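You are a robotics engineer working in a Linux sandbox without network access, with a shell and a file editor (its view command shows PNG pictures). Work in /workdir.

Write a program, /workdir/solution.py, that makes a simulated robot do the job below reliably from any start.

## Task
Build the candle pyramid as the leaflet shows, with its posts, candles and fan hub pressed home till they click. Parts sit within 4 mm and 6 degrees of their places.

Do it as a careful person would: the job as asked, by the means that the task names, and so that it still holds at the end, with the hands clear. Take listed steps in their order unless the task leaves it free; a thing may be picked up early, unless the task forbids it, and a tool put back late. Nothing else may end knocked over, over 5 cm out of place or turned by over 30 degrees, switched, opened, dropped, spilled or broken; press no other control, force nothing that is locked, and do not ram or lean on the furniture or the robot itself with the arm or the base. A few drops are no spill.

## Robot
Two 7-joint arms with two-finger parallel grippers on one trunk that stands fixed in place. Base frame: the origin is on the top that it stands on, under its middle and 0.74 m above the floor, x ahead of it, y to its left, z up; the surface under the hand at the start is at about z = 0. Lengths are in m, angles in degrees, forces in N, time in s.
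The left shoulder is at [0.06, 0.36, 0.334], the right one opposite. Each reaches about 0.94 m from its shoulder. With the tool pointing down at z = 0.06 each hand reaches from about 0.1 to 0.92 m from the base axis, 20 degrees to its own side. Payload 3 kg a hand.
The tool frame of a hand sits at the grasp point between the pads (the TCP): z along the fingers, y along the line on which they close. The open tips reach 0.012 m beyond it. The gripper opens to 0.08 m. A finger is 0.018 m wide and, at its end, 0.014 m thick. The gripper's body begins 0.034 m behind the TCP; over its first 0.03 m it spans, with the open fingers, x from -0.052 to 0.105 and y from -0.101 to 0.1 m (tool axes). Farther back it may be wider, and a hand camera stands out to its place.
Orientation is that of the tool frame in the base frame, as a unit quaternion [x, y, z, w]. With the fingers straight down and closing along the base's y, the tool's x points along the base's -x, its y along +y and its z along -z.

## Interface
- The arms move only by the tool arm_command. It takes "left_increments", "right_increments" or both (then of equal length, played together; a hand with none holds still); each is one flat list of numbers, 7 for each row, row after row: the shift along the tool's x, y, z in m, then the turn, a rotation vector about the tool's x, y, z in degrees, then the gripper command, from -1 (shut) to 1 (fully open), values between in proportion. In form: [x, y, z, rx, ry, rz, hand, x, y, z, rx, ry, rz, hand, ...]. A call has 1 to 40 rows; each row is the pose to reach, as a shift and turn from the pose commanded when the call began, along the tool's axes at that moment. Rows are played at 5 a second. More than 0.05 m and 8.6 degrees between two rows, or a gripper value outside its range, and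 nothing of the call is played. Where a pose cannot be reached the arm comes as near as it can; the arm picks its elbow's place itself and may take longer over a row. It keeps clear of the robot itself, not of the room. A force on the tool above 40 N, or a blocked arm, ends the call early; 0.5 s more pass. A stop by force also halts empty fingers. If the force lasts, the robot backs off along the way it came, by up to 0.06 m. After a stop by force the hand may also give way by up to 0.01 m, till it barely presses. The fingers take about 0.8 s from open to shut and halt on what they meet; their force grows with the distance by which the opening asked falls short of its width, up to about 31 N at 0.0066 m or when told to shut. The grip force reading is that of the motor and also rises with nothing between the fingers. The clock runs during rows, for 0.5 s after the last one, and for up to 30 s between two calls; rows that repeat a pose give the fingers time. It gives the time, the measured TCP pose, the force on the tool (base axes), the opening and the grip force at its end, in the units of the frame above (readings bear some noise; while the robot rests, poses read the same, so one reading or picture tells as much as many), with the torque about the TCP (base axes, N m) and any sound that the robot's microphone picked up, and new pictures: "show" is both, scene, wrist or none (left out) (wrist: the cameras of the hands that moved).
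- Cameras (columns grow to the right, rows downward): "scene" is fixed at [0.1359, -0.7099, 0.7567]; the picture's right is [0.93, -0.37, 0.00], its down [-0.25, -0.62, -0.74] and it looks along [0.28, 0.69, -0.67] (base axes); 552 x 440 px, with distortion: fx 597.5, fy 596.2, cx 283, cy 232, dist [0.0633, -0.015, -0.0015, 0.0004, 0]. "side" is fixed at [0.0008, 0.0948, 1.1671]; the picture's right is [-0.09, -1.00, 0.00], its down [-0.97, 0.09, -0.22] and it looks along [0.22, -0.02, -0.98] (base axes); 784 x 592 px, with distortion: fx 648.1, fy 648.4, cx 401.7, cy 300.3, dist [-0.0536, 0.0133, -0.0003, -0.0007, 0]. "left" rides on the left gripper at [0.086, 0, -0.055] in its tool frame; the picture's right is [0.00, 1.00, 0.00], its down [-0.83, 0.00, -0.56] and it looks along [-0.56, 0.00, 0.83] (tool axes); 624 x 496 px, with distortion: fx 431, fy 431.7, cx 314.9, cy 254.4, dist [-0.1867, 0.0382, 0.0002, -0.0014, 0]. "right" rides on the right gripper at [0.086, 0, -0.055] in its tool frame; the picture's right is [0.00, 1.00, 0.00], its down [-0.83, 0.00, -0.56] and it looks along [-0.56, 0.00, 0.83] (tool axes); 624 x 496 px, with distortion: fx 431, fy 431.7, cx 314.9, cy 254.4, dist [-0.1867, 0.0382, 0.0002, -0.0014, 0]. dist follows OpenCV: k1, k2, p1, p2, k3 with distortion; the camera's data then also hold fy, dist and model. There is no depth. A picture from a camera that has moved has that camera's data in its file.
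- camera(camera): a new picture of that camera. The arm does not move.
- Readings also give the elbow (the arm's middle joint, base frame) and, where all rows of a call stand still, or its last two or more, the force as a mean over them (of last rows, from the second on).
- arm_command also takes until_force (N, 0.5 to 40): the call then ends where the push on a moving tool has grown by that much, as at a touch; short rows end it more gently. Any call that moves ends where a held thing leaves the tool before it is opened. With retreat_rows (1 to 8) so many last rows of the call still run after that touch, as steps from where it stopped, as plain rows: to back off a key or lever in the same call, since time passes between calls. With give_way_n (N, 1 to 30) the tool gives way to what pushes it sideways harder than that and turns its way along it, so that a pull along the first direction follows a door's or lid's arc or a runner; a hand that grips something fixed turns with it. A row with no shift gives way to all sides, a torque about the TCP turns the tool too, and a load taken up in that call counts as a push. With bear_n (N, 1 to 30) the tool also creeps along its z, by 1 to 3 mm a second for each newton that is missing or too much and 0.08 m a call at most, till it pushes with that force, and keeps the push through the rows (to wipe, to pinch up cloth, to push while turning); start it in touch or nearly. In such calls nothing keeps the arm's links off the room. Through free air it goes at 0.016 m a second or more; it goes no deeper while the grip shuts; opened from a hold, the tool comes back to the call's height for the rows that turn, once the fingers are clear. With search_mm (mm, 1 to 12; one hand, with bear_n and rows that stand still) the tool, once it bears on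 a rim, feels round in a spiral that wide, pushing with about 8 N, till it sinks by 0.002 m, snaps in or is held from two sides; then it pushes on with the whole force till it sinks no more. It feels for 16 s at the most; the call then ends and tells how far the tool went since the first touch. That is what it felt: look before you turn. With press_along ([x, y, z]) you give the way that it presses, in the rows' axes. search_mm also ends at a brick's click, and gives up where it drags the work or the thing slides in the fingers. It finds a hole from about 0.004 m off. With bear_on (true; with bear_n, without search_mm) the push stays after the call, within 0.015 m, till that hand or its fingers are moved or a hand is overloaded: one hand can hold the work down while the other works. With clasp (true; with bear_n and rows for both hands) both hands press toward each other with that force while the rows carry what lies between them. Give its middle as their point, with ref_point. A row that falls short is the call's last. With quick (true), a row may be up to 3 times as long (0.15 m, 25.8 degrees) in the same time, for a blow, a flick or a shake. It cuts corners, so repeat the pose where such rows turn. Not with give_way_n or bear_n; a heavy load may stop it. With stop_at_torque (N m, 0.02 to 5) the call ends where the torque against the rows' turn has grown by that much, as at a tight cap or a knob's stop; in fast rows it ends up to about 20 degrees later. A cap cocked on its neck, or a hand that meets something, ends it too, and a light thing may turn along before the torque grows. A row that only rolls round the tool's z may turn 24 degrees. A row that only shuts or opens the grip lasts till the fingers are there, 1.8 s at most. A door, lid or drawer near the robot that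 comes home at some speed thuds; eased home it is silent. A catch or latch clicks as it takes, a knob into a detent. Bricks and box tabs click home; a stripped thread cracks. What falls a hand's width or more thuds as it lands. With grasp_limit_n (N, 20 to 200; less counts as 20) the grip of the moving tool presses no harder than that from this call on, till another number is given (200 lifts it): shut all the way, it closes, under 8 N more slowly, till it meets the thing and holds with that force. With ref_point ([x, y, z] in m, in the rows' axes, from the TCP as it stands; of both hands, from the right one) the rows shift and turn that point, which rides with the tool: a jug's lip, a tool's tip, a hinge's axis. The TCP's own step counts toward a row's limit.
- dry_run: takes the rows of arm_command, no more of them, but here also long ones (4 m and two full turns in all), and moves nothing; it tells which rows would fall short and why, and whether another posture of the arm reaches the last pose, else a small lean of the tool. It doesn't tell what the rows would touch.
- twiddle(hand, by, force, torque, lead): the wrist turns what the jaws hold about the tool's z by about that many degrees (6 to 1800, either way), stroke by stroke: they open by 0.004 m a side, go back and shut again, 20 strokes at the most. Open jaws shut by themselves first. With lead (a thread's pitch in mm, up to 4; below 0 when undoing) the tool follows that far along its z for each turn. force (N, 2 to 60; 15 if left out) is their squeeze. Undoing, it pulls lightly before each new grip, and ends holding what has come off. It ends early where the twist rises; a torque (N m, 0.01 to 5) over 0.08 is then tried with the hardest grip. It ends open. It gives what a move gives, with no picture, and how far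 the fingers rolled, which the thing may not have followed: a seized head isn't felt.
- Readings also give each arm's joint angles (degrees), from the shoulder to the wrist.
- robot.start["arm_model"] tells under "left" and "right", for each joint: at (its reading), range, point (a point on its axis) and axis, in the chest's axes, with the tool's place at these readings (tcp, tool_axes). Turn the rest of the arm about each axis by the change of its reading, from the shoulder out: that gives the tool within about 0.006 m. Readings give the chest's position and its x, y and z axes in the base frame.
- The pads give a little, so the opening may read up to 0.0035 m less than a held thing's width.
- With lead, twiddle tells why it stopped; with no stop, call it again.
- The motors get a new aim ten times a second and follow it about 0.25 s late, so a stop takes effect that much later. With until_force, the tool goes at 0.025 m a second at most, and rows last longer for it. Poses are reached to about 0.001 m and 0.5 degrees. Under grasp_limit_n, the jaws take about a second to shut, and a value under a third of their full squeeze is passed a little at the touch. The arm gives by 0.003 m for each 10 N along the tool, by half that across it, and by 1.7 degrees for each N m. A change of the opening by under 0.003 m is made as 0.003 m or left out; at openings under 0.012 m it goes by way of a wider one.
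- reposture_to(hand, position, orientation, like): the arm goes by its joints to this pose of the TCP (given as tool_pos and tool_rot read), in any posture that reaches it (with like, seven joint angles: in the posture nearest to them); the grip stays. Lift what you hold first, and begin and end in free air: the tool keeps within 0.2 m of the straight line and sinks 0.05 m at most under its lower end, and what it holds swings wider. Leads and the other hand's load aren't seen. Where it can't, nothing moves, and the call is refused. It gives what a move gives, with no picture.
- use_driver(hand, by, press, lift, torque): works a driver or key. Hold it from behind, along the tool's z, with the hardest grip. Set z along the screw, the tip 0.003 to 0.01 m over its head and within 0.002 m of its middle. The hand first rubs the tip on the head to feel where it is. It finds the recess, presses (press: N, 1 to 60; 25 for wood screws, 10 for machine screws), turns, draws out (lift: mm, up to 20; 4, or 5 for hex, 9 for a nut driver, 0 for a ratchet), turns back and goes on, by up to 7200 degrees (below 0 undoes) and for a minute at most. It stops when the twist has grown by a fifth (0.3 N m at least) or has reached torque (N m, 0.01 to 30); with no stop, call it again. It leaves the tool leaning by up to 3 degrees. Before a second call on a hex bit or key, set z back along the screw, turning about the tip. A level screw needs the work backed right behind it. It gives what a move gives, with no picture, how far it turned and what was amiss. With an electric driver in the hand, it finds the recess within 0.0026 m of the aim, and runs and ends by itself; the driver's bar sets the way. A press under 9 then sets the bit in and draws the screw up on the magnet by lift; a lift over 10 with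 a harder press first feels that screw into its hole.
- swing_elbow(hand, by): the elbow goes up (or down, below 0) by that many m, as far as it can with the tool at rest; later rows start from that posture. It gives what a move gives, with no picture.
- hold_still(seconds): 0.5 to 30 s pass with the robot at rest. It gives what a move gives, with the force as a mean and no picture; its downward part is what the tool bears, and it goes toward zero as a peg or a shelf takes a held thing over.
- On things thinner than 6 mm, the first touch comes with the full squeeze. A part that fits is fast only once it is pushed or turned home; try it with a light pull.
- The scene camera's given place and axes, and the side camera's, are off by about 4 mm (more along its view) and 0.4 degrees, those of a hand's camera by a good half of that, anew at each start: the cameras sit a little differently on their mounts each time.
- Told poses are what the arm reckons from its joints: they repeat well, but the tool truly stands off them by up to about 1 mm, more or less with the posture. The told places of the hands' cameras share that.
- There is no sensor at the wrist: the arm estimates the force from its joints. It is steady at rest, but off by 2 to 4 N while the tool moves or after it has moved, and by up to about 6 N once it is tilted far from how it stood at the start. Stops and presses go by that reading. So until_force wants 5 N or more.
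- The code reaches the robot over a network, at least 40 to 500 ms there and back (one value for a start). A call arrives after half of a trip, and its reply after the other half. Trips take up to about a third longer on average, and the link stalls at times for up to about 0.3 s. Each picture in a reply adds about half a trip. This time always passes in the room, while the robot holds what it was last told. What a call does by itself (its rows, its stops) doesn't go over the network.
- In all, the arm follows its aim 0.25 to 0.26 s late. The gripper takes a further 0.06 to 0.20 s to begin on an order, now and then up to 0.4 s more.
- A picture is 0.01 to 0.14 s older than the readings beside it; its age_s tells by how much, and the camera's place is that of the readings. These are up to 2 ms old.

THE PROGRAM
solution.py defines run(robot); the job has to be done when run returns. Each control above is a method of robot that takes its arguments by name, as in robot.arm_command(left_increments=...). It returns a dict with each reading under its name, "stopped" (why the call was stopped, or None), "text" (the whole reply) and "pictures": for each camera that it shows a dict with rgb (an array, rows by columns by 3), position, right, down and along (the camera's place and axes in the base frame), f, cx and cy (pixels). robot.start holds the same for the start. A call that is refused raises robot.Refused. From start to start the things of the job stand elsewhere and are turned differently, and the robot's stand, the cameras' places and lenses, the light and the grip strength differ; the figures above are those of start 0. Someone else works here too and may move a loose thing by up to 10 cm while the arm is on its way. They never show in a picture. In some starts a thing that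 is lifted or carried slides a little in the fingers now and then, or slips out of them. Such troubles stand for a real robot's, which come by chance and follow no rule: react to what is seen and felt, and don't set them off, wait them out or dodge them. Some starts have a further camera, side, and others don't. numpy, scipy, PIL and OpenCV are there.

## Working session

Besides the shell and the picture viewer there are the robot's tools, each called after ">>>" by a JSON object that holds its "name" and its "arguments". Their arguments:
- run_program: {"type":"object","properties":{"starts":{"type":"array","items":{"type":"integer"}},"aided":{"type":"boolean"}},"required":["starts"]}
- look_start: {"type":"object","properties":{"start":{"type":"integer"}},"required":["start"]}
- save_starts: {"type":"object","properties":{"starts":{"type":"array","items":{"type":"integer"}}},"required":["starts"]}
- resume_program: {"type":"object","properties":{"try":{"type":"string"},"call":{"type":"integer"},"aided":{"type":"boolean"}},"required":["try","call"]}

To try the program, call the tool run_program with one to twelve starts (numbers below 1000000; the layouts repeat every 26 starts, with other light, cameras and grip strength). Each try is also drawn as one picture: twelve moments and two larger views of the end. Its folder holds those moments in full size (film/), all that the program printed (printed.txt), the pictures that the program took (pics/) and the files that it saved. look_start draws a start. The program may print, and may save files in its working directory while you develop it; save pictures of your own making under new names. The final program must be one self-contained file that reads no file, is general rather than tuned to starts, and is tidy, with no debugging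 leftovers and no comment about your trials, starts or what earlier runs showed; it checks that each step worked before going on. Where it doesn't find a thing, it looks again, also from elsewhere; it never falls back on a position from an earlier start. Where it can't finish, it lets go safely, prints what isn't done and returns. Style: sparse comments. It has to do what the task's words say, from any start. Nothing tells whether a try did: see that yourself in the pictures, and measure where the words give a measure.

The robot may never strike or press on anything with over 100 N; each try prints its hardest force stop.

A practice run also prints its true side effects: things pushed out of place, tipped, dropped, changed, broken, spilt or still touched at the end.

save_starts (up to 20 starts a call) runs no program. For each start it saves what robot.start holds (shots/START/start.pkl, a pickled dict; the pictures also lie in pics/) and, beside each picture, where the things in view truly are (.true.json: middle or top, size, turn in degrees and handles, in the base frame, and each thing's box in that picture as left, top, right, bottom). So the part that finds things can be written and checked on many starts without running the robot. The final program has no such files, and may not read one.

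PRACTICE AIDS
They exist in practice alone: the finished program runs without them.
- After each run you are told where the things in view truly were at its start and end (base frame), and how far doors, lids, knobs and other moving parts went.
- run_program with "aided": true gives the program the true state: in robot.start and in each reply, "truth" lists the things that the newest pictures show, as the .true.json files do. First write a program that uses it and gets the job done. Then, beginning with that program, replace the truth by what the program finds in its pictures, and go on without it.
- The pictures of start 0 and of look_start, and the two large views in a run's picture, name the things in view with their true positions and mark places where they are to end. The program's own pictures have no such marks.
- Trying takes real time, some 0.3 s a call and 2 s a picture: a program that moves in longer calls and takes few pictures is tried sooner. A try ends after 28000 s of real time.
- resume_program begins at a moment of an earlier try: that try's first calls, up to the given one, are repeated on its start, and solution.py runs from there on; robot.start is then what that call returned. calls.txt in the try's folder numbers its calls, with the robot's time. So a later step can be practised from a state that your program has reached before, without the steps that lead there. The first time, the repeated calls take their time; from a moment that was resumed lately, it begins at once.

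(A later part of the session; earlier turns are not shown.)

```bash
cd /workdir && cat src/a_geom.py src/b_shapes.py
```

```text
"""Builds the candle pyramid: turntable, posts, bridge, candles, hub and vanes, in the leaflet's order."""
import heapq
import itertools
from dataclasses import dataclass, field
from functools import cached_property, lru_cache

import cv2
import numpy as np
from scipy import ndimage
from scipy.spatial import ConvexHull, cKDTree
from scipy.spatial.transform import Rotation

MM = 1e-3
HANDS = ("left", "right")
UP = np.array([0.0, 0.0, 1.0])


class Setback(Exception):
    """A step did not work out; it may be tried again."""


# ---------------------------------------------------------------- rigid motions

def shift(x=0.0, y=0.0, z=0.0):
    pose = np.eye(4)
    pose[:3, 3] = x, y, z
    return pose


def rigid(rotation, position=(0, 0, 0)):
    pose = shift(*position)
    pose[:3, :3] = rotation
    return pose


def turn(axis, degrees):
    return rigid(Rotation.from_euler(axis, degrees, degrees=True).as_matrix())


def from_twist(twist):
    return rigid(Rotation.from_rotvec(twist[3:]).as_matrix(), twist[:3])


def to_twist(pose):
    return np.r_[pose[:3, 3], Rotation.from_matrix(pose[:3, :3]).as_rotvec()]


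def inv(pose):
    return np.linalg.inv(pose)


def apply(pose, points):
    return np.asarray(points) @ pose[:3, :3].T + pose[:3, 3]


def norm(vectors):
    return np.linalg.norm(vectors, axis=-1)


def dot(a, b):
    return (a * b).sum(-1)


def unit(vectors):
    vectors = np.asarray(vectors, float)
    return vectors / np.maximum(norm(vectors), 1e-12)[..., None]


def apart(a, b):
    """Distance in metres and angle in degrees between two poses."""
    twist = to_twist(inv(a) @ b)
    return norm(twist[:3]), np.degrees(norm(twist[3:]))


def tilt_of(pose):
    return np.degrees(np.arccos(np.clip(pose[2, 2], -1, 1)))


def bearing(vector):
    return np.degrees(np.arctan2(vector[1], vector[0]))


def righted(pose, pivot=(0, 0, 0)):
    """The pose after the least turn about one of its own points that sets its z upright."""
    axis = unit(np.cross(pose[:3, 2], UP)) * np.radians(tilt_of(pose))
    rotation = Rotation.from_rotvec(axis).as_matrix() @ pose[:3, :3]
    return rigid(rotation, apply(pose, pivot) - rotation @ np.asarray(pivot, float))


# ---------------------------------------------------------------- shapes

def circle(radius, sides, x=0.0, y=0.0, phase=0.0):
    angles = np.radians(phase) + np.arange(sides) * 2 * np.pi / sides
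    return np.c_[x + radius * np.cos(angles), y + radius * np.sin(angles)]


def level(outline, z):
    return np.c_[outline, np.full(len(outline), float(z))]


def oblong(x0, x1, y0, y1):
    return np.array([(x0, y0), (x1, y0), (x1, y1), (x0, y1)], float)


class Shape:
    """A body drawn in millimetres: edges for fitting, convex solids for hiding, a skin for clearance."""

    def __init__(self, spacing=1.5, grain=3.0):
        self.spacing, self.grain = spacing * MM, grain * MM
        self.edge_rows, self.hulls, self.skin_rows = [], [], []

    def edge(self, a, b, normal_a, normal_b, paint):
        count = max(1, round(norm(b - a) / self.spacing))
        for k in range(count):
            point = a + (b - a) * (k + 0.5) / count
            self.edge_rows.append(np.r_[point, (b - a) / count, normal_a, normal_b, PAINTS.index(paint)])

    def cover(self, a, b, c, d, paint):
        along, across = (np.linspace(0, 1, 2 + int(max(norm(p - q), norm(r - s)) / self.grain * 1.5))
                         for p, q, r, s in ((a, b, c, d), (a, d, b, c)))
        s, t = (grid.reshape(-1, 1) for grid in np.meshgrid(along, across))
        self.skin_rows.append(level((a + s * (b - a)) * (1 - t) + (d + s * (c - d)) * t, PAINTS.index(paint)))

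    def loft(self, rings, paint):
        rings = np.array(rings) * MM
        closed = np.concatenate([rings[:1] * 0 + rings[0].mean(0), rings, rings[:1] * 0 + rings[-1].mean(0)])
        after = np.roll(closed, -1, axis=1)
        normals = unit(np.cross(after[1:] - closed[:-1], closed[1:] - after[:-1]))
        for i, j in np.ndindex(normals.shape[:2]):
            self.cover(closed[i, j], after[i, j], after[i + 1, j], closed[i + 1, j], paint)
            if i > 0:
                self.edge(closed[i, j], after[i, j], normals[i - 1, j], normals[i, j], paint)
            if 0 < i < len(normals) - 1 and normals[i, j - 1] @ normals[i, j] < 0.9999:
                self.edge(closed[i, j], closed[i + 1, j], normals[i, j - 1], normals[i, j], paint)
        for low, high in zip(rings, rings[1:]):
            if norm(low.mean(0) - high.mean(0)) > 1e-6:
                self.hulls.append(np.r_[low, high])
        return self

    def lathe(self, profile, paint, sides=20, x=0.0, y=0.0):
        return self.loft([level(circle(r, sides, x, y), z) for r, z in profile], paint)

    def prism(self, outline, z0, z1, paint, pose=np.eye(4)):
        return self.loft([apply(pose, level(outline, z)) for z in (z0, z1)], paint)

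    def mark(self, outline, z, paint):
        """A patch of another colour on an upward face, such as the mouth of a hole."""
        ring = level(outline, z) * MM
        self.skin_rows.append(level(0.75 * ring + 0.25 * ring.mean(0), PAINTS.index(paint)))
        for a, b in zip(ring, np.roll(ring, -1, axis=0)):
            self.edge(a, b, UP, unit(np.cross(b - a, UP)) * 1e-3 - UP, paint)
        return self

    def join(self, other, pose):
        rows, turned = np.array(other.edge_rows), pose[:3, :3].T
        self.edge_rows += list(np.c_[apply(pose, rows[:, :3]), rows[:, 3:12] @ np.kron(np.eye(3), turned), rows[:, 12]])
        self.hulls += [apply(pose, hull) for hull in other.hulls]
        return self

    @cached_property
    def edges(self):
        rows = np.array(self.edge_rows)
        return rows[:, 0:3], rows[:, 3:6], rows[:, 6:9], rows[:, 9:12], rows[:, 12].astype(int)

    @cached_property
    def planes(self):
        solids = [np.unique(ConvexHull(points).equations.round(6), axis=0) for points in self.hulls]
        return np.vstack(solids), np.cumsum([0] + [len(solid) for solid in solids[:-1]])

    @cached_property
    def corners(self):
        return np.vstack(self.hulls)

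    @cached_property
    def middle(self):
        return (self.corners.min(0) + self.corners.max(0)) / 2

    @cached_property
    def radius(self):
        return norm(self.corners - self.middle).max()

    @cached_property
    def skin(self):
        points = np.r_[self.corners, np.vstack(self.skin_rows)[:, :3]]
        return points[np.unique(np.floor(points / self.grain), axis=0, return_index=True)[1]]

    def hides(self, eye, points, swell):
        """Which lines of sight from the eye to the points pass through the body, grown by swell."""
        hidden = shaded(np.r_[self.middle, self.radius + swell][None], eye, points)
        if hidden.any():
            planes, starts = self.planes
            slope = (points[hidden] - eye) @ planes[:, :3].T + 1e-12
            crossing = (swell - planes[:, :3] @ eye - planes[:, 3]) / slope
            enter = np.maximum.reduceat(np.where(slope < 0, crossing, 0), starts, axis=1)
            leave = np.minimum.reduceat(np.where(slope > 0, crossing, 1), starts, axis=1)
            hidden[hidden] = (np.maximum(enter, 0) < np.minimum(leave, 1)).any(1)
        return hidden


# log(red / green) and log(green / blue) of each material less those of the table, and their spreads
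COLOURS = {"pine": (0.135, 0.21, 0.04, 0.07), "walnut": (0.265, 0.1, 0.055, 0.065), "red": (0.64, -0.08, 0.2, 0.09),
           "green": (-0.42, 0.1, 0.16, 0.14), "white": (-0.025, -0.1, 0.018, 0.035), "brass": (0.1, 0.56, 0.08, 0.13),
           "table": (0, 0, 0.015, 0.022), "shade": (0.04, 0.075, 0.018, 0.03), "floor": (0.025, -0.055, 0.013, 0.025)}
PAINTS = (*COLOURS, "dark", "any")
POST_HOLES = circle(60, 3, phase=90)
CANDLE_HOLES = circle(82, 3, phase=30)
RACK_POSTS = [(x, 0) for x in (-50, 0, 50)]
RACK_CANDLES = [(x, -50) for x in (-50, 0, 50)]
RACK_PIN = (0, 80)
HUB_SLOTS = [turn("z", 60 * k) @ shift(23 * MM, 0, 18 * MM) for k in range(6)]
HOLDER_SLOTS = [turn("z", side) @ shift(18 * MM, y * MM, 24 * MM) for side in (90, -90) for y in (-70, 0, 70)]


def base_shape():
    shape = Shape(2.5, 6).lathe([(100, 0), (100, 22)], "walnut", 96)
    for x, y in POST_HOLES:
        shape.mark(circle(5, 24, x, y), 22, "dark")
    for x, y in CANDLE_HOLES:
        shape.mark(circle(8.2, 32, x, y), 22.3, "dark").mark(circle(16, 48, x, y), 22.3, "brass")
    return shape.mark(circle(4.3, 16), 22.3, "dark").mark(circle(8, 24), 22.3, "any")


def turntable_shape():
    shape = Shape().lathe([(2.2, 0), (3, 1), (3, 22)], "any", 12).lathe([(44, 22), (44, 26)], "white", 64)
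    shape.lathe([(6.5, 26), (6.5, 124)], "walnut", 16).lathe([(2.9, 124), (2.9, 198.5), (2, 200)], "any", 12)
    for x, y in circle(28, 3):
        shape.lathe([(11.5, 32), (1.5, 86)], "green", 12, x, y)
    return shape


def post_shape():
    return Shape().lathe([(2.7, 0), (4, 1.6), (4, 12), (7.5, 12), (7.5, 24), (5.2, 28), (7.3, 33), (6.3, 38),
                          (6.3, 109), (7.3, 114), (5.2, 120), (7.5, 125), (7.5, 137), (3, 137), (3, 147),
                          (1.7, 149)], "pine", 16)


def candle_shape():
    return Shape().lathe([(5.8, 0), (7, 1.5), (7, 68), (1.8, 78)], "red", 16)


def bridge_shape():
    shape = Shape().prism(circle(17, 12), 8, 22, "walnut").mark(circle(3.8, 20), 20.3, "dark")
    arm = np.array([(0, -12), (65.5, -9.7), (70.5, -6), (70.5, 6), (65.5, 9.7), (0, 12)])
    for x, y in POST_HOLES:
        shape.prism(arm, 0, 8, "walnut", turn("z", bearing((x, y)))).mark(circle(3.5, 16, x, y), 6.8, "any")
    return shape


def hub_shape():
    shape = Shape().prism(circle(35.8, 6, phase=30), 0, 18, "red")
    for k in range(6):
        shape.mark(apply(turn("z", 60 * k), level(oblong(19.9, 26.1, -3.1, 3.1), 0))[:, :2], 17.1, "dark")
    return shape.lathe([(7, 18), (7, 37.7), (3.2, 42), (4.9, 47), (1.1, 54)], "any", 16)


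def vane_shape():
    shape = Shape(1.0, 2).prism(oblong(-5, 9.9, -6, 6), 0, 15, "pine")
    shape.prism(oblong(-2.9, 2.9, -2.9, 2.9), -11.5, 0, "pine")
    angles = np.radians(np.linspace(0, 103, 7))
    half = np.r_[np.c_[80 + 12 * np.cos(angles), 11.5 + 12 * np.sin(angles)], [(9.9, 5.4)]]
    shape.spacing = 2 * MM
    return shape.prism(np.r_[half[::-1] * (1, -1), half], -1.3, 1.3, "pine", shift(z=8) @ turn("x", 30))


def rack_shape():
    return Shape(4, 6).prism(oblong(-74, 74, -74, 124), 0, 22, "pine").mark(circle(3.6, 16, *RACK_PIN), 22, "dark")


def holder_shape():
    shape = Shape(3, 4).prism(oblong(-95, 95, -28, 28), 0, 24, "pine")
    for slot in HOLDER_SLOTS:
        shape.mark(oblong(-2.9, 2.9, -2.9, 2.9) + slot[:2, 3] / MM, 24, "dark")
    return shape


def leaflet_shape():
    return Shape(8, 10).loft([level(oblong(-212, 212, y, y + 2), z) for y, z in ((0, 3), (150, 260))], "white")


def mast_shape():
    shape = Shape(50, 8).lathe([(50, 0), (50, 80)], "any").prism(oblong(-110, 75, -24, 24), 80, 110, "any")
    return shape.loft([level(circle(23, 12, x), z) for x, z in ((0, 110), (-165, 900))], "any")


SHAPES = {"base": base_shape(), "turntable": turntable_shape(), "post": post_shape(), "candle": candle_shape(),
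          "bridge": bridge_shape(), "hub": hub_shape(), "vane": vane_shape(), "rack": rack_shape(),
          "holder": holder_shape(), "leaflet": leaflet_shape(), "mast": mast_shape()}


def hand_boxes(opening):
    """The hand's half on the tool's +y side as boxes (x0, x1, y0, y1, z0, z1) in millimetres, the finger first."""
    gap = opening / 2 / MM
    return np.array([(-8.8, 8.8, gap, gap + 14.5, -23, 11.5), (-10.5, 10.5, gap + 4, gap + 30, -34, -23),
                     (-21, 21, -101, 101, -110, -34), (-52, -20, -17, 17, -82, -43), (73, 113, -22, 22, -85, -46),
                     (20, 90, -12, 12, -102, -64), (-47, 47, -88, 88, -160, -108)])


@lru_cache(maxsize=None)
def fingers_shape(millimetres):
    shape = Shape(50, 50)
    for (x0, x1, y0, y1, z0, z1), side in itertools.product(hand_boxes(millimetres * MM)[:2], (0, 180)):
        shape.loft([apply(turn("z", side), level(oblong(x0 - k, x1 + k, y0, y1 + 8 * k), z))
                    for z, k in ((z0, 2), (z1, 0))], "any")
    return shape
```

```bash
cd /workdir && cat src/c_vision.py
```

```text
# ---------------------------------------------------------------- pictures

MOUNT = rigid(np.c_[(0, 1, 0), unit((-0.8269, 0, -0.5623)), unit((-0.5623, 0, 0.8269))], (0.0857, 0, -0.0543))


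@dataclass
class Lens:
    """What is learnt about one camera: how it sits on its mount and how it renders the table's colour."""
    offset: np.ndarray = field(default_factory=lambda: np.eye(4))
    table: np.ndarray = None

    def learn_table(self, shots):
        tones = np.vstack([shot.tones[:360:4, ::4].reshape(-1, 3) for shot in shots])
        tones = tones[tones[:, 0] > np.percentile(tones[:, 0], 30)]
        counts, a, b = np.histogram2d(*tones[:, 1:].T, 100, [(-0.3, 0.5), (-0.2, 0.6)])
        i, j = np.unravel_index(ndimage.gaussian_filter(counts, (2, 4)).argmax(), counts.shape)
        self.table = np.median(tones[norm(tones[:, 1:] - (a[i], b[j])) < 0.05], axis=0).astype(np.float32)


class Shot:
    def __init__(self, picture, lens):
        self.rgb, self.lens = picture["rgb"], lens
        axes = np.c_[picture["right"], picture["down"], picture["along"]]
        self.told = rigid(Rotation.from_matrix(axes).as_matrix(), picture["position"])
        self.tool = self.told @ inv(MOUNT)
        self.focal = np.array([picture["f"], picture.get("fy", picture["f"])])
        self.centre = np.array([picture["cx"], picture["cy"]])
        self.dist = np.array(picture.get("dist", np.zeros(5)), float)
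        self.size = np.array(self.rgb.shape[1::-1])
        self.blockers, self.balls = [], np.zeros((0, 4))

    @property
    def pose(self):
        return self.told @ self.lens.offset

    @property
    def eye(self):
        return self.pose[:3, 3]

    def project(self, points):
        pose = self.pose
        local = (points - pose[:3, 3]) @ pose[:3, :3]
        depth = np.maximum(local[..., 2], 1e-4)
        x, y = np.clip(local[..., 0] / depth, -2, 2), np.clip(local[..., 1] / depth, -2, 2)
        k1, k2, p1, p2, k3 = self.dist
        r2 = x * x + y * y
        gain = 1 + r2 * (k1 + r2 * (k2 + r2 * k3))
        return self.centre + self.focal * np.stack([x * gain + 2 * p1 * x * y + p2 * (r2 + 2 * x * x),
                                                    y * gain + p1 * (r2 + 2 * y * y) + 2 * p2 * x * y], -1)

    def frames(self, pixels, margin=3):
        return ((pixels > margin) & (pixels < self.size - 1 - margin)).all(-1)

    @cached_property
    def tones(self):
        """Log brightness and the two log colour ratios, which shading leaves alone."""
        r, g, b = cv2.split(np.log(cv2.GaussianBlur(self.rgb.astype(np.float32), (0, 0), 0.7) + 12))
        return np.dstack([(r + 2 * g + b) / 4, r - g, g - b])

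    @cached_property
    def signal(self):
        """Colour channels scaled to their grain, in which edges are looked for."""
        r, g, b = cv2.split(cv2.GaussianBlur(self.rgb.astype(np.float32), (0, 0), 0.6))
        channels = np.dstack([(r + 2 * g + b) / 4, r - g, (r + g) / 2 - b])
        grain = np.median(np.abs(channels[2:] - channels[:-2]), axis=(0, 1))
        return channels / np.hypot(grain, (1.5, 0.7, 0.9)).astype(np.float32)

    @cached_property
    def paints(self):
        """For each pixel, how likely it shows each of the paints."""
        light, a, b = cv2.split(self.tones - self.lens.table)
        odds = np.dstack([(1 + (((a - a0) / da) ** 2 + ((b - b0) / db) ** 2) / 6) ** -4
                          for a0, b0, da, db in COLOURS.values()])
        odds[..., PAINTS.index("white")] *= light > -0.6
        odds /= odds.sum(-1, keepdims=True) + 0.02
        return np.dstack([odds, np.clip(-2 * light - 1.2, 0, 1), np.ones_like(light)])

    def open_view(self, blockers):
        """A mask of the pixels that show neither the robot nor any of the given shapes."""
        mask = np.ones(self.rgb.shape[:2], np.float32)
        solids = [apply(pose, hull) for shape, pose in [*blockers, *self.blockers] for hull in shape.hulls]
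        round_ = unit(np.random.default_rng(0).normal(size=(80, 3)))
        for points in solids + [ball[:3] + 1.1 * ball[3] * round_ for ball in self.balls]:
            points = points[unit(points - self.eye) @ self.pose[:3, 2] > 0.3]
            if len(points) > 2:
                cv2.fillConvexPoly(mask, cv2.convexHull(self.project(points).round().astype(np.int32)), 0)
        return cv2.erode(mask, np.ones((3, 3)), borderValue=0)


def sample(image, pixels):
    pixels = np.asarray(pixels, np.float32)
    return cv2.remap(image, pixels[..., 0], pixels[..., 1], cv2.INTER_LINEAR, borderMode=cv2.BORDER_REPLICATE)


def shaded(balls, eye, points):
    """Which lines of sight from the eye to the points pass through one of the balls."""
    rays, centres = points - eye, balls[:, :3] - eye
    share = np.clip(rays @ centres.T / dot(rays, rays)[:, None], 0, 1)
    return (norm(share[..., None] * rays[:, None] - centres) < balls[:, 3]).any(1)


def paint_at(shot, pixels, paints):
    column, row = np.moveaxis(np.clip(pixels.round().astype(int), 0, shot.size - 1), -1, 0)
    return shot.paints[row, column, paints]


# ---------------------------------------------------------------- fitting shapes to edges

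def outline(shape, pose, shot, blockers):
    """Points of the shape's edges that the shot should show, with their pixels, normals, weights and paints."""
    points, tangents, first, second, paints = shape.edges
    eye = apply(inv(pose), shot.eye)
    front_a, front_b = (((eye - points) * normals).sum(1) > 0 for normals in (first, second))
    bend = (first * second).sum(1)
    rim = (front_a != front_b) & (front_a | (bend > -0.99))
    keep = np.flatnonzero(rim | (front_a & front_b & (bend < 0.3)))
    placed = apply(pose, points[keep])
    keep = keep[shot.frames(shot.project(placed)) & ~shaded(shot.balls, shot.eye, placed)]
    outward = unit(first[keep] + second[keep])
    clear = np.where(bend[keep, None] < -0.99, 2.2 * first[keep], 0.3 * outward) * MM
    seen = ~shape.hides(eye, points[keep] + clear, -0.05 * MM)
    keep, outward = keep[seen], outward[seen]
    for other, where in [*blockers, *shot.blockers]:
        seen = ~other.hides(apply(inv(where), shot.eye), apply(inv(where) @ pose, points[keep]), 0.6 * MM)
        keep, outward = keep[seen], outward[seen]
    pixels, ahead, beside = (shot.project(apply(pose, points[keep] + step))
                             for step in (0, tangents[keep], outward * 0.2 * MM))
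    normals = unit(ahead - pixels)[:, ::-1] * (1, -1)
    normals *= np.where(((beside - pixels) * normals).sum(1) < 0, -1, 1)[:, None]
    weights = np.minimum(norm(ahead - pixels) / 3, 1) * np.where(rim[keep], 1, 0.4)
    return apply(pose, points[keep]), pixels, normals, weights, paints[keep]


class Scan:
    """Edge strength along the normals of a shape's outline, and how the outline moves with the shape."""

    def __init__(self, shape, pose, shots, frame, reach, blockers=()):
        self.step = 0.5 if reach <= 8 else 1.0
        self.offsets = np.arange(-reach, reach + self.step / 2, self.step)
        parts = [self.along_normals(shot, frame, *outline(shape, pose, shot, blockers)) for shot in shots]
        self.owner = np.concatenate([np.full(len(part[0]), k) for k, part in enumerate(parts)])
        self.weights, self.slope, self.support, self.motion, self.lens_motion = map(np.concatenate, zip(*parts))

    def along_normals(self, shot, frame, points, pixels, normals, weights, paints):
        if not len(points):
            return weights, *np.zeros((2, 0, len(self.offsets))), *np.zeros((2, 0, 6))
        lines = pixels[:, None] + normals[:, None] * self.offsets[:, None]
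        across, along = normals[:, None], normals[:, None, ::-1] * (1, -1)
        change = sum(sample(shot.signal, lines + k * along + across * 0.75)
                     - sample(shot.signal, lines + k * along - across * 0.75) for k in (-1.5, 0, 1.5)) / 3
        drift = sample(shot.signal, lines + along * 1.5) - sample(shot.signal, lines - along * 1.5)
        slope = norm(change)
        support = slope ** 2 / (slope ** 2 + 2 * norm(drift) ** 2 + 16)
        support *= (slope / (ndimage.maximum_filter1d(slope, int(4 / self.step) + 1) + 1e-6)) ** 2
        support *= 0.3 + 0.7 * paint_at(shot, lines - across * 2, paints[:, None])
        gradient = np.stack([((shot.project(points + 1e-4 * axis) - pixels) * normals).sum(1) / 1e-4
                             for axis in np.eye(3)], 1)
        own, lens = (np.c_[gradient @ f[:3, :3], np.cross(points - f[:3, 3], gradient) @ f[:3, :3]]
                     for f in (frame, shot.pose))
        return weights, slope, support, own, -lens

    def search(self, start, spread):
        """The best twist within the spread, by sampling ever more narrowly round the best samples."""
        rng = np.random.default_rng(0)
        rows = rng.permutation(len(self.weights))[:350]
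        motion, weights = self.motion[rows] * spread / self.step, self.weights[rows] / self.weights[rows].sum()
        samples = rng.normal(size=(1500, 6)) * rng.uniform(0.2, 1.3, (1500, 1))
        for blur in np.geomspace(len(self.offsets) / 14, 1.0, 6):
            support = np.pad(ndimage.gaussian_filter1d(self.support[rows], blur), ((0, 0), (1, 1)))
            columns = np.clip((samples @ motion.T + support.shape[1] / 2).astype(int), 0, support.shape[1] - 1)
            score = support[np.arange(len(rows)), columns] @ weights
            score *= np.exp(-0.006 * ((samples + start / spread) ** 2).sum(1))
            best = samples[np.argsort(-score)[:40]]
            a, b, c = rng.integers(0, 40, (3, 700))
            samples = np.r_[best, best[a // 2] + rng.uniform(0.1, 0.8, (700, 1)) * (best[b] - best[c])]
        return best[0] * spread

    def matches(self, expected, width):
        """For each normal, the offset of the likeliest edge near the expected one, and its support."""
        left, middle, right = self.slope[:, :-2], self.slope[:, 1:-1], self.slope[:, 2:]
        peak = (middle > left) & (middle >= right)
        offsets = self.offsets[1:-1] + peak * self.step * (left - right) / (2 * (left - 2 * middle + right) - 1e-9)
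        score = peak * self.support[:, 1:-1] * np.exp(-0.5 * ((offsets - expected[:, None]) / width) ** 2)
        pick = np.arange(len(score)), score.argmax(1)
        return offsets[pick], score[pick]

    def solve(self, motion, start, spread, widths):
        twist = np.zeros(len(spread))
        for width in widths:
            offsets, support = self.matches(motion @ twist, width)
            weighted = motion.T * (self.weights * support * 0.5)
            twist = np.linalg.solve(weighted @ motion + np.diag(spread ** -2.0),
                                    weighted @ offsets - start / spread ** 2)
        return twist


@dataclass
class Fit:
    pose: np.ndarray
    quality: float = 0.0
    per_shot: tuple = (0.0,)


def leeway(xy, z, tilt, yaw):
    """Standard deviations, given in millimetres and degrees, as a twist."""
    return np.r_[np.array([xy, xy, z]) * MM, np.radians([tilt, tilt, yaw])]


def fit(shape, pose, shots, spread, frame=None, reaches=(24, 8), blockers=()):
    """Refines a pose, known to the spread in the frame's axes, until the shape's edges lie on the pictures'."""
    if frame is None:
        frame = shift(*apply(pose, shape.middle))
    twist, moved = np.zeros(6), pose
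    if not shots:
        return Fit(pose)
    for reach in (*reaches, 4, 3):
        scan = Scan(shape, moved, shots, frame @ shift(*twist[:3]), reach, blockers)
        if scan.weights.sum() < 8:
            return Fit(pose, 0.0, (0.0,) * len(shots))
        if reach > 4:
            step = scan.search(twist, spread * min(1, reach / reaches[0]))
        else:
            step = scan.solve(scan.motion, twist, spread, (2, 1.5, 1, 1) if reach == 4 else (1, 0.8, 0.8))
        twist = twist + step
        moved = frame @ from_twist(twist) @ inv(frame) @ pose
    support = scan.matches(scan.motion @ step, 1.2)[1] * scan.weights
    per_shot = [support[scan.owner == k].sum() / max(scan.weights[scan.owner == k].sum(), 8) for k in range(len(shots))]
    return Fit(moved, support.sum() / scan.weights.sum(), tuple(per_shot))


def calibrate(lens, base, shots, blockers=()):
    """Finds the camera's true seat on its mount from several views of the base; returns the base's fit."""
    shape = SHAPES["base"]
    seen = [fit(shape, base, [shot], leeway(5, 4, 0.5, 2), blockers=blockers) for shot in shots]
    good = [(shot, inv(shot.pose) @ found.pose) for shot, found in zip(shots, seen) if found.quality > 0.35]
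    if len(good) < 3:
        return Fit(base)
    spread = np.r_[leeway(20, 0.4, 0.03, 10), leeway(3, 3, 0.3, 0.3)]
    shots, before, rows, gaps = [shot for shot, _ in good], lens.offset, [], []
    for shot, relative in good:
        turned = shot.pose[:3, :3]
        rows.append(np.c_[np.eye(3), -turned] / MM)
        gaps.append(((shot.pose @ relative)[:3, 3] - base[:3, 3]) / MM)
    rough = np.linalg.lstsq(np.vstack([*rows, np.diag(1 / spread[[0, 1, 2, 6, 7, 8]])]),
                            np.r_[np.concatenate(gaps), np.zeros(6)], rcond=None)[0]
    lens.offset = before @ shift(*rough[3:])
    pose = rigid(righted(good[0][0].pose @ good[0][1])[:3, :3], base[:3, 3] + rough[:3])
    for reach, widths in ((8, (4, 3, 2)), (4, (2, 1.5, 1)), (3, (1, 0.8, 0.8))):
        frame = shift(*pose[:3, 3])
        scan = Scan(shape, pose, shots, frame, reach, blockers)
        start = np.r_[0, 0, pose[2, 3], np.cross(UP, pose[:3, 2]), to_twist(lens.offset)]
        step = scan.solve(np.c_[scan.motion, scan.lens_motion], start, spread, widths)
        pose, lens.offset = frame @ from_twist(step[:6]) @ inv(frame) @ pose, lens.offset @ from_twist(step[6:])
    return fit(shape, pose, shots, leeway(1, 0.1, 0.01, 1), reaches=(), blockers=blockers)
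```

```bash
cd /workdir && cat src/d_search.py src/e_chain.py src/f_room.py
```

```text
# ---------------------------------------------------------------- searching the table

def resting(kind, pitch=0.0, roll=0.0, yaw=0.0):
    pose = turn("y", pitch) @ turn("x", roll) @ turn("z", yaw)
    return shift(z=-apply(pose, SHAPES[kind].corners)[:, 2].min()) @ pose


# the ways in which each thing can lie on the table, with the turn after which it looks the same again
RESTS = {
    "leaflet": [(turn("z", yaw), 90) for yaw in (45, 135, 225, 315)],
    "base": [(np.eye(4), 120)], "rack": [(np.eye(4), 180)], "holder": [(np.eye(4), 180)],
    "turntable": [(np.eye(4), 120)] + [(resting("turntable", pitch, 0, yaw), 360)
                                       for pitch in (27.8, 103.4) for yaw in (0, 30, 60, 90)],
    "bridge": [(np.eye(4), 120), (resting("bridge", 180), 120)],
    "hub": [(np.eye(4), 60), (resting("hub", 90), 360), (resting("hub", 129.7), 360)],
    "post": [(resting("post", 90), 360)], "candle": [(resting("candle", 90), 360), (np.eye(4), 1)],
    "vane": [(resting("vane", 10.8, -30), 360)],
}


class Chart:
    """The paints that several pictures agree on, in level layers over the table, with known things left out."""

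    def __init__(self, shots, blockers, cell):
        self.shots, self.cell, self.layers = shots, cell, {}
        self.masks = [shot.open_view(blockers) for shot in shots]
        spots = np.array([shot.eye - shot.pose[:3, 2] * shot.eye[2] / min(shot.pose[2, 2], -0.4) for shot in shots])
        low, high = np.maximum(spots[:, :2].min(0) - 0.36, (-0.1, -1.2)), spots[:, :2].max(0) + 0.36
        self.grid = np.stack(np.meshgrid(*map(np.arange, low, high, (cell, cell)), [0.0], indexing="ij"), -1)[:, :, 0]

    def layer(self, height):
        index = round(height / self.cell / 2.5)
        if index not in self.layers:
            total, count = 0.03, 0.1
            for shot, mask in zip(self.shots, self.masks):
                pixels = shot.project(self.grid + UP * index * self.cell * 2.5)
                seen = sample(mask, pixels)[..., None]
                total, count = total + seen * sample(shot.paints, pixels), count + seen
            self.layers[index] = np.pad(np.moveaxis(total / count, -1, 0), ((0, 0), (60, 60), (60, 60)), constant_values=0.3)
        return self.layers[index]

    def probes(self, shape, pose):
        """Points that should show a paint of the shape and points round it that should not, with their weights."""
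        rng, rows = np.random.default_rng(0), np.vstack(shape.skin_rows)
        rows = rows[rows[:, 3] < PAINTS.index("table")]
        rows = rows[np.unique(np.floor(rows / shape.grain), axis=0, return_index=True)[1]]
        rows[:, :3] = apply(pose, rows[:, :3])
        share = np.bincount(rows[:, 3].astype(int))[rows[:, 3].astype(int)] ** -0.6
        inside = rng.choice(rows, 90, p=share / share.sum())
        outside = rng.choice(rows, 4000) + np.c_[3 * self.cell * unit(rng.normal(size=(4000, 2))), np.zeros((4000, 2))]
        outside = outside[cKDTree(rows[:, :2]).query(outside[:, :2])[0] > 1.7 * self.cell][:60]
        return np.r_[level(inside, 1 / len(inside)), level(outside, -1 / len(outside))]

    def guesses(self, kind, rests, least):
        """Poses at which the colours suggest such a thing, the likeliest first."""
        shape, (rows, columns), found = SHAPES[kind], self.grid.shape[:2], []
        for rest, period in rests:
            rest = shift(*-apply(rest, shape.middle)[:2] * (kind != "bridge")) @ rest
            probes = self.probes(shape, rest)
            maps = [self.layer(z)[int(paint)] for _, _, z, paint, _ in probes]
            best, best_yaw = np.full((2, rows, columns), -1, np.float32)
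            for yaw in np.arange(0, period, np.clip(np.degrees(1.6 * self.cell / norm(probes[:, :2]).max()), 3, 10)):
                score = np.zeros((rows, columns), np.float32)
                steps = (apply(turn("z", yaw), probes[:, :3])[:, :2] / self.cell).round().astype(int) + 60
                for values, (i, j), weight in zip(maps, steps, probes[:, 4]):
                    cv2.scaleAdd(values[i:i + rows, j:j + columns], weight, score, score)
                best_yaw[score > best], best = yaw, np.maximum(score, best)
            for i, j in np.argwhere((best == ndimage.maximum_filter(best, 9)) & (best > least)):
                found.append((best[i, j], shift(*self.grid[i, j]) @ turn("z", best_yaw[i, j]) @ rest))
        return sorted(found, key=lambda guess: -guess[0])


# ---------------------------------------------------------------- arm geometry

def spin(axis, angles):
    cross, angles = np.cross(np.eye(3), axis), np.asarray(angles)[..., None, None]
    return np.eye(3) + np.sin(angles) * cross + (1 - np.cos(angles)) * (cross @ cross)


def times(matrices, vectors):
    return (matrices @ vectors[..., None])[..., 0]


def angle_about(axis, u, v):
    return np.arctan2(np.cross(u, v) @ axis, dot(u, v) - (u @ axis) * (v @ axis))


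def angles_for(axis, u, v, product):
    """The two turns of u about the axis that give it this dot product with v; NaN where there are none."""
    with np.errstate(invalid="ignore", divide="ignore"):
        half = np.arccos((product - (u @ axis) * (v @ axis)) / norm(np.cross(axis, u)) / norm(np.cross(axis, v)))
    return angle_about(axis, u, v)[..., None] + half[..., None] * (1, -1)


class Chain:
    """Kinematics of a seven-joint arm whose joints 1 to 3 meet at the shoulder and 5 and 6 at the wrist."""

    def __init__(self, start, hand):
        model, chest = start["arm_model"][hand], rigid(np.transpose(start["chest axes"]), start["chest position"])
        self.zero, self.limits = np.radians(model["at"]), np.radians(model["range"])
        self.limits[3, 0], self.limits[5, 1] = np.radians([14, 138])  # neither stretched out nor folded on the forearm
        self.points, self.axes = apply(chest, model["point"]), unit(model["axis"] @ chest[:3, :3].T)
        self.tcp = chest @ rigid(Rotation.from_matrix(np.transpose(model["tool_axes"])).as_matrix(), model["tcp"])
        _, shoulder, upper, elbow, wrist, _, head = self.points
        across, hinge, tilt, forward = *self.axes[[1, 3, 5]], self.tcp[:3, 2]
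        forearm = wrist + self.axes[4] * (self.axes[4] @ (elbow - wrist))
        foot = shoulder * (1, 1, 0)
        balls = [(0, foot + (x, y, 0.03), 0.068) for x in (0, -0.09) for y in (-0.03, 0.03)]
        balls += [(0, foot + (0, 0, z), 0.064) for z in (0.09, 0.14, 0.19, 0.25)]
        balls += [(1, shoulder + k * across, 0.062) for k in (-0.07, 0, 0.07)]
        balls += [(2, shoulder + k * (upper - shoulder), 0.065) for k in (0.3, 0.55, 0.8)]
        balls += [(3, elbow + k * hinge, 0.06) for k in (-0.05, 0.05)]
        balls += [(4, forearm + k * (wrist - forearm), 0.06) for k in (0.15, 0.35, 0.5)]
        balls += [(5, forearm + k * (wrist - forearm) - 0.06 * tilt, 0.045) for k in (0.65, 0.83)]
        balls += [(5, wrist - k * tilt, 0.053) for k in (0, 0.075)]
        balls += [(6, head + k * forward, 0.05) for k in (-0.035, 0.01, 0.05)]
        self.links, self.centres, self.radii = map(np.array, zip(*balls))

    def frames(self, joints):
        frames = [np.broadcast_to(np.eye(4), (*joints.shape[:-1], 4, 4))]
        for axis, point, angle in zip(self.axes, self.points, np.moveaxis(joints - self.zero, -1, 0)):
            step = frames[0].copy()
            step[..., :3, :3] = spin(axis, angle)
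            step[..., :3, 3] = point - step[..., :3, :3] @ point
            frames.append(frames[-1] @ step)
        return np.stack(frames, -3)

    def tool(self, joints):
        return self.frames(joints)[..., 7, :, :] @ self.tcp

    def balls(self, joints):
        frames = self.frames(joints)[..., self.links, :, :]
        return times(frames[..., :3, :3], self.centres) + frames[..., :3, 3]

    def postures(self, poses, step=6):
        """All postures for each pose, with the last joint taken in steps of so many degrees; NaN if out of reach."""
        a1, a2, a3, a4, a5, a6, a7 = self.axes
        _, shoulder, _, elbow, wrist, _, head = self.points
        motion = np.reshape(poses, (-1, 1, 4, 4)) @ inv(self.tcp)
        d7 = np.arange(*self.limits[6], np.radians(step)) - self.zero[6]
        link = motion[..., :3, :3] @ spin(a7, -d7)
        back = shoulder - motion[..., :3, 3] - motion[..., :3, :3] @ head - link @ (wrist - head)
        u, v = wrist - elbow, shoulder - elbow
        d4 = angles_for(a4, u, v, (u @ u + v @ v - dot(back, back)) / 2)[..., 1]
        p, r = times(link.swapaxes(-1, -2), back), spin(a4, -d4) @ v - u
        d6 = angles_for(a6, p, a5, r @ a5)
        d5 = angle_about(a5, times(spin(a6, d6), p[:, :, None]), r[:, :, None])
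        ball = link[:, :, None] @ spin(a6, -d6) @ spin(a5, -d5) @ spin(a4, -d4)[:, :, None]
        d2 = angles_for(a2, a3, a1, ball @ a3 @ a1)
        d1 = angle_about(a1, spin(a2, d2) @ a3, (ball @ a3)[..., None, :])
        d3 = angle_about(a3, (a1 @ ball)[..., None, :], a1 @ spin(a2, d2))
        joints = np.stack(np.broadcast_arrays(d1, d2, d3, d4[..., None, None], d5[..., None], d6[..., None],
                                              d7[:, None, None]), -1) + self.zero
        middle = self.limits.mean(1)
        joints = (joints - middle + np.pi) % (2 * np.pi) - np.pi + middle
        first = np.abs(joints[..., 0, 2:3]) < np.abs(joints[..., 1, 2:3])
        return np.where(first, joints[..., 0, :], joints[..., 1, :]).reshape(len(motion), -1, 7)

    def strain(self, joints):
        """How awkward postures are; infinite beyond the joints' ranges."""
        spare = np.degrees(np.minimum(joints - self.limits[:, 0], self.limits[:, 1] - joints))
        cost = (joints - np.radians([0, 0, 0, 110, 0, 60, -20])) ** 2 @ (0.05, 0.03, 0.6, 0.05, 0.25, 0.12, 0.03)
        cost += (np.maximum(0, 1 - spare / 22) ** 2).sum(-1) * 2
        return np.where(spare.min(-1) > 3, cost, np.inf)

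    def nearest(self, pose, joints):
        """The easy posture for the pose that lies nearest to the given one, or None."""
        options = self.postures(pose, 1)[0]
        cost = np.nan_to_num(((options - joints) ** 2).sum(1)) + 0.3 * self.strain(options)
        return options[cost.argmin()] if np.isfinite(cost.min()) else None


# ---------------------------------------------------------------- what is where

@dataclass(eq=False)
class Thing:
    kind: str
    pose: np.ndarray
    seat: "Thing" = None
    done: bool = False

    @property
    def shape(self):
        return SHAPES[self.kind]

    @property
    def skin(self):
        return apply(self.pose, self.shape.skin)

    @property
    def middle(self):
        return apply(self.pose, self.shape.middle)


class Obstacles:
    """Everything that one arm has to keep clear of, as points and balls."""

    def __init__(self, arm, without=()):
        room, self.chain = arm.room, arm.chain
        self.floor, self.other = room.floor, arm.other.body()
        self.points = np.vstack([thing.skin for thing in room.things if thing not in without and thing is not arm.load])
        self.tree = cKDTree(self.points)
        own = self.chain.links == 0
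        self.balls = np.r_[self.other, np.c_[self.chain.centres[own], self.chain.radii[own]]]

    def hand_gaps(self, pose, opening):
        """The room left round the fingers and round the rest of the hand."""
        boxes = hand_boxes(opening) * MM
        middles, halves = (boxes[:, 1::2] + boxes[:, ::2]) / 2, (boxes[:, 1::2] - boxes[:, ::2]) / 2
        lowest = pose[2, 3] + np.minimum(middles @ pose[2, :3], middles @ (pose[2, :3] * (1, -1, 1)))
        gaps = lowest - halves @ np.abs(pose[2, :3]) - self.floor
        points = (self.points - pose[:3, 3]) @ pose[:3, :3]
        points = points[(np.abs(points - (0.03, 0, -0.075)) < (0.12, 0.135, 0.12)).all(1)]
        for local, radii in ((points, 0), ((self.balls[:, :3] - pose[:3, 3]) @ pose[:3, :3], self.balls[:, 3])):
            local[:, 1] = np.abs(local[:, 1])
            outside = np.abs(local - middles[:, None]) - halves[:, None]
            distance = norm(np.maximum(outside, 0)) + np.minimum(outside.max(-1), 0) - radii
            gaps = np.minimum(gaps, distance.min(1, initial=0.035))
        return gaps[:2].min(), gaps[2:].min()

    def load_gap(self, shape, pose):
        points = apply(pose, shape.skin[::3])
        return min(self.tree.query(points, distance_upper_bound=0.035)[0].min(), points[:, 2].min() - self.floor)

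    def link_gaps(self, joints):
        """The room left round the arm's links, for any number of postures."""
        balls, radii, links = self.chain.balls(joints), self.chain.radii, self.chain.links
        outer, inner = links >= 3, links <= 1
        gaps = np.minimum(self.tree.query(balls[:, outer], distance_upper_bound=0.11)[0], balls[:, outer, 2] - self.floor)
        gaps = np.minimum(gaps, (norm(balls[:, outer, None] - self.other[:, :3]) - self.other[:, 3] - 0.02).min(-1))
        gaps = np.minimum(gaps, (norm(balls[:, outer, None] - balls[:, None, inner]) - radii[inner]).min(-1))
        return (gaps - radii[outer]).min(-1)


class Room:
    def __init__(self, robot):
        self.robot, self.reply = robot, robot.start
        self.things, self.floor = [Thing("mast", np.eye(4))], 0.3  # until the table is seen, the hands stay above 0.3 m
        self.arms = [Arm(self, hand) for hand in HANDS]

    def all(self, *kinds):
        return [thing for thing in self.things if thing.kind in kinds]

    def the(self, kind):
        return next(iter(self.all(kind)), None)

    def move(self, thing, pose):
        """Notes a new pose of a thing and of all that is plugged into it."""
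        for child in self.things:
            if child.seat is thing:
                self.move(child, pose @ inv(thing.pose) @ child.pose)
        thing.pose = pose

    def blockers(self, thing):
        return [(other.shape, other.pose) for other in self.things if other is not thing]
```

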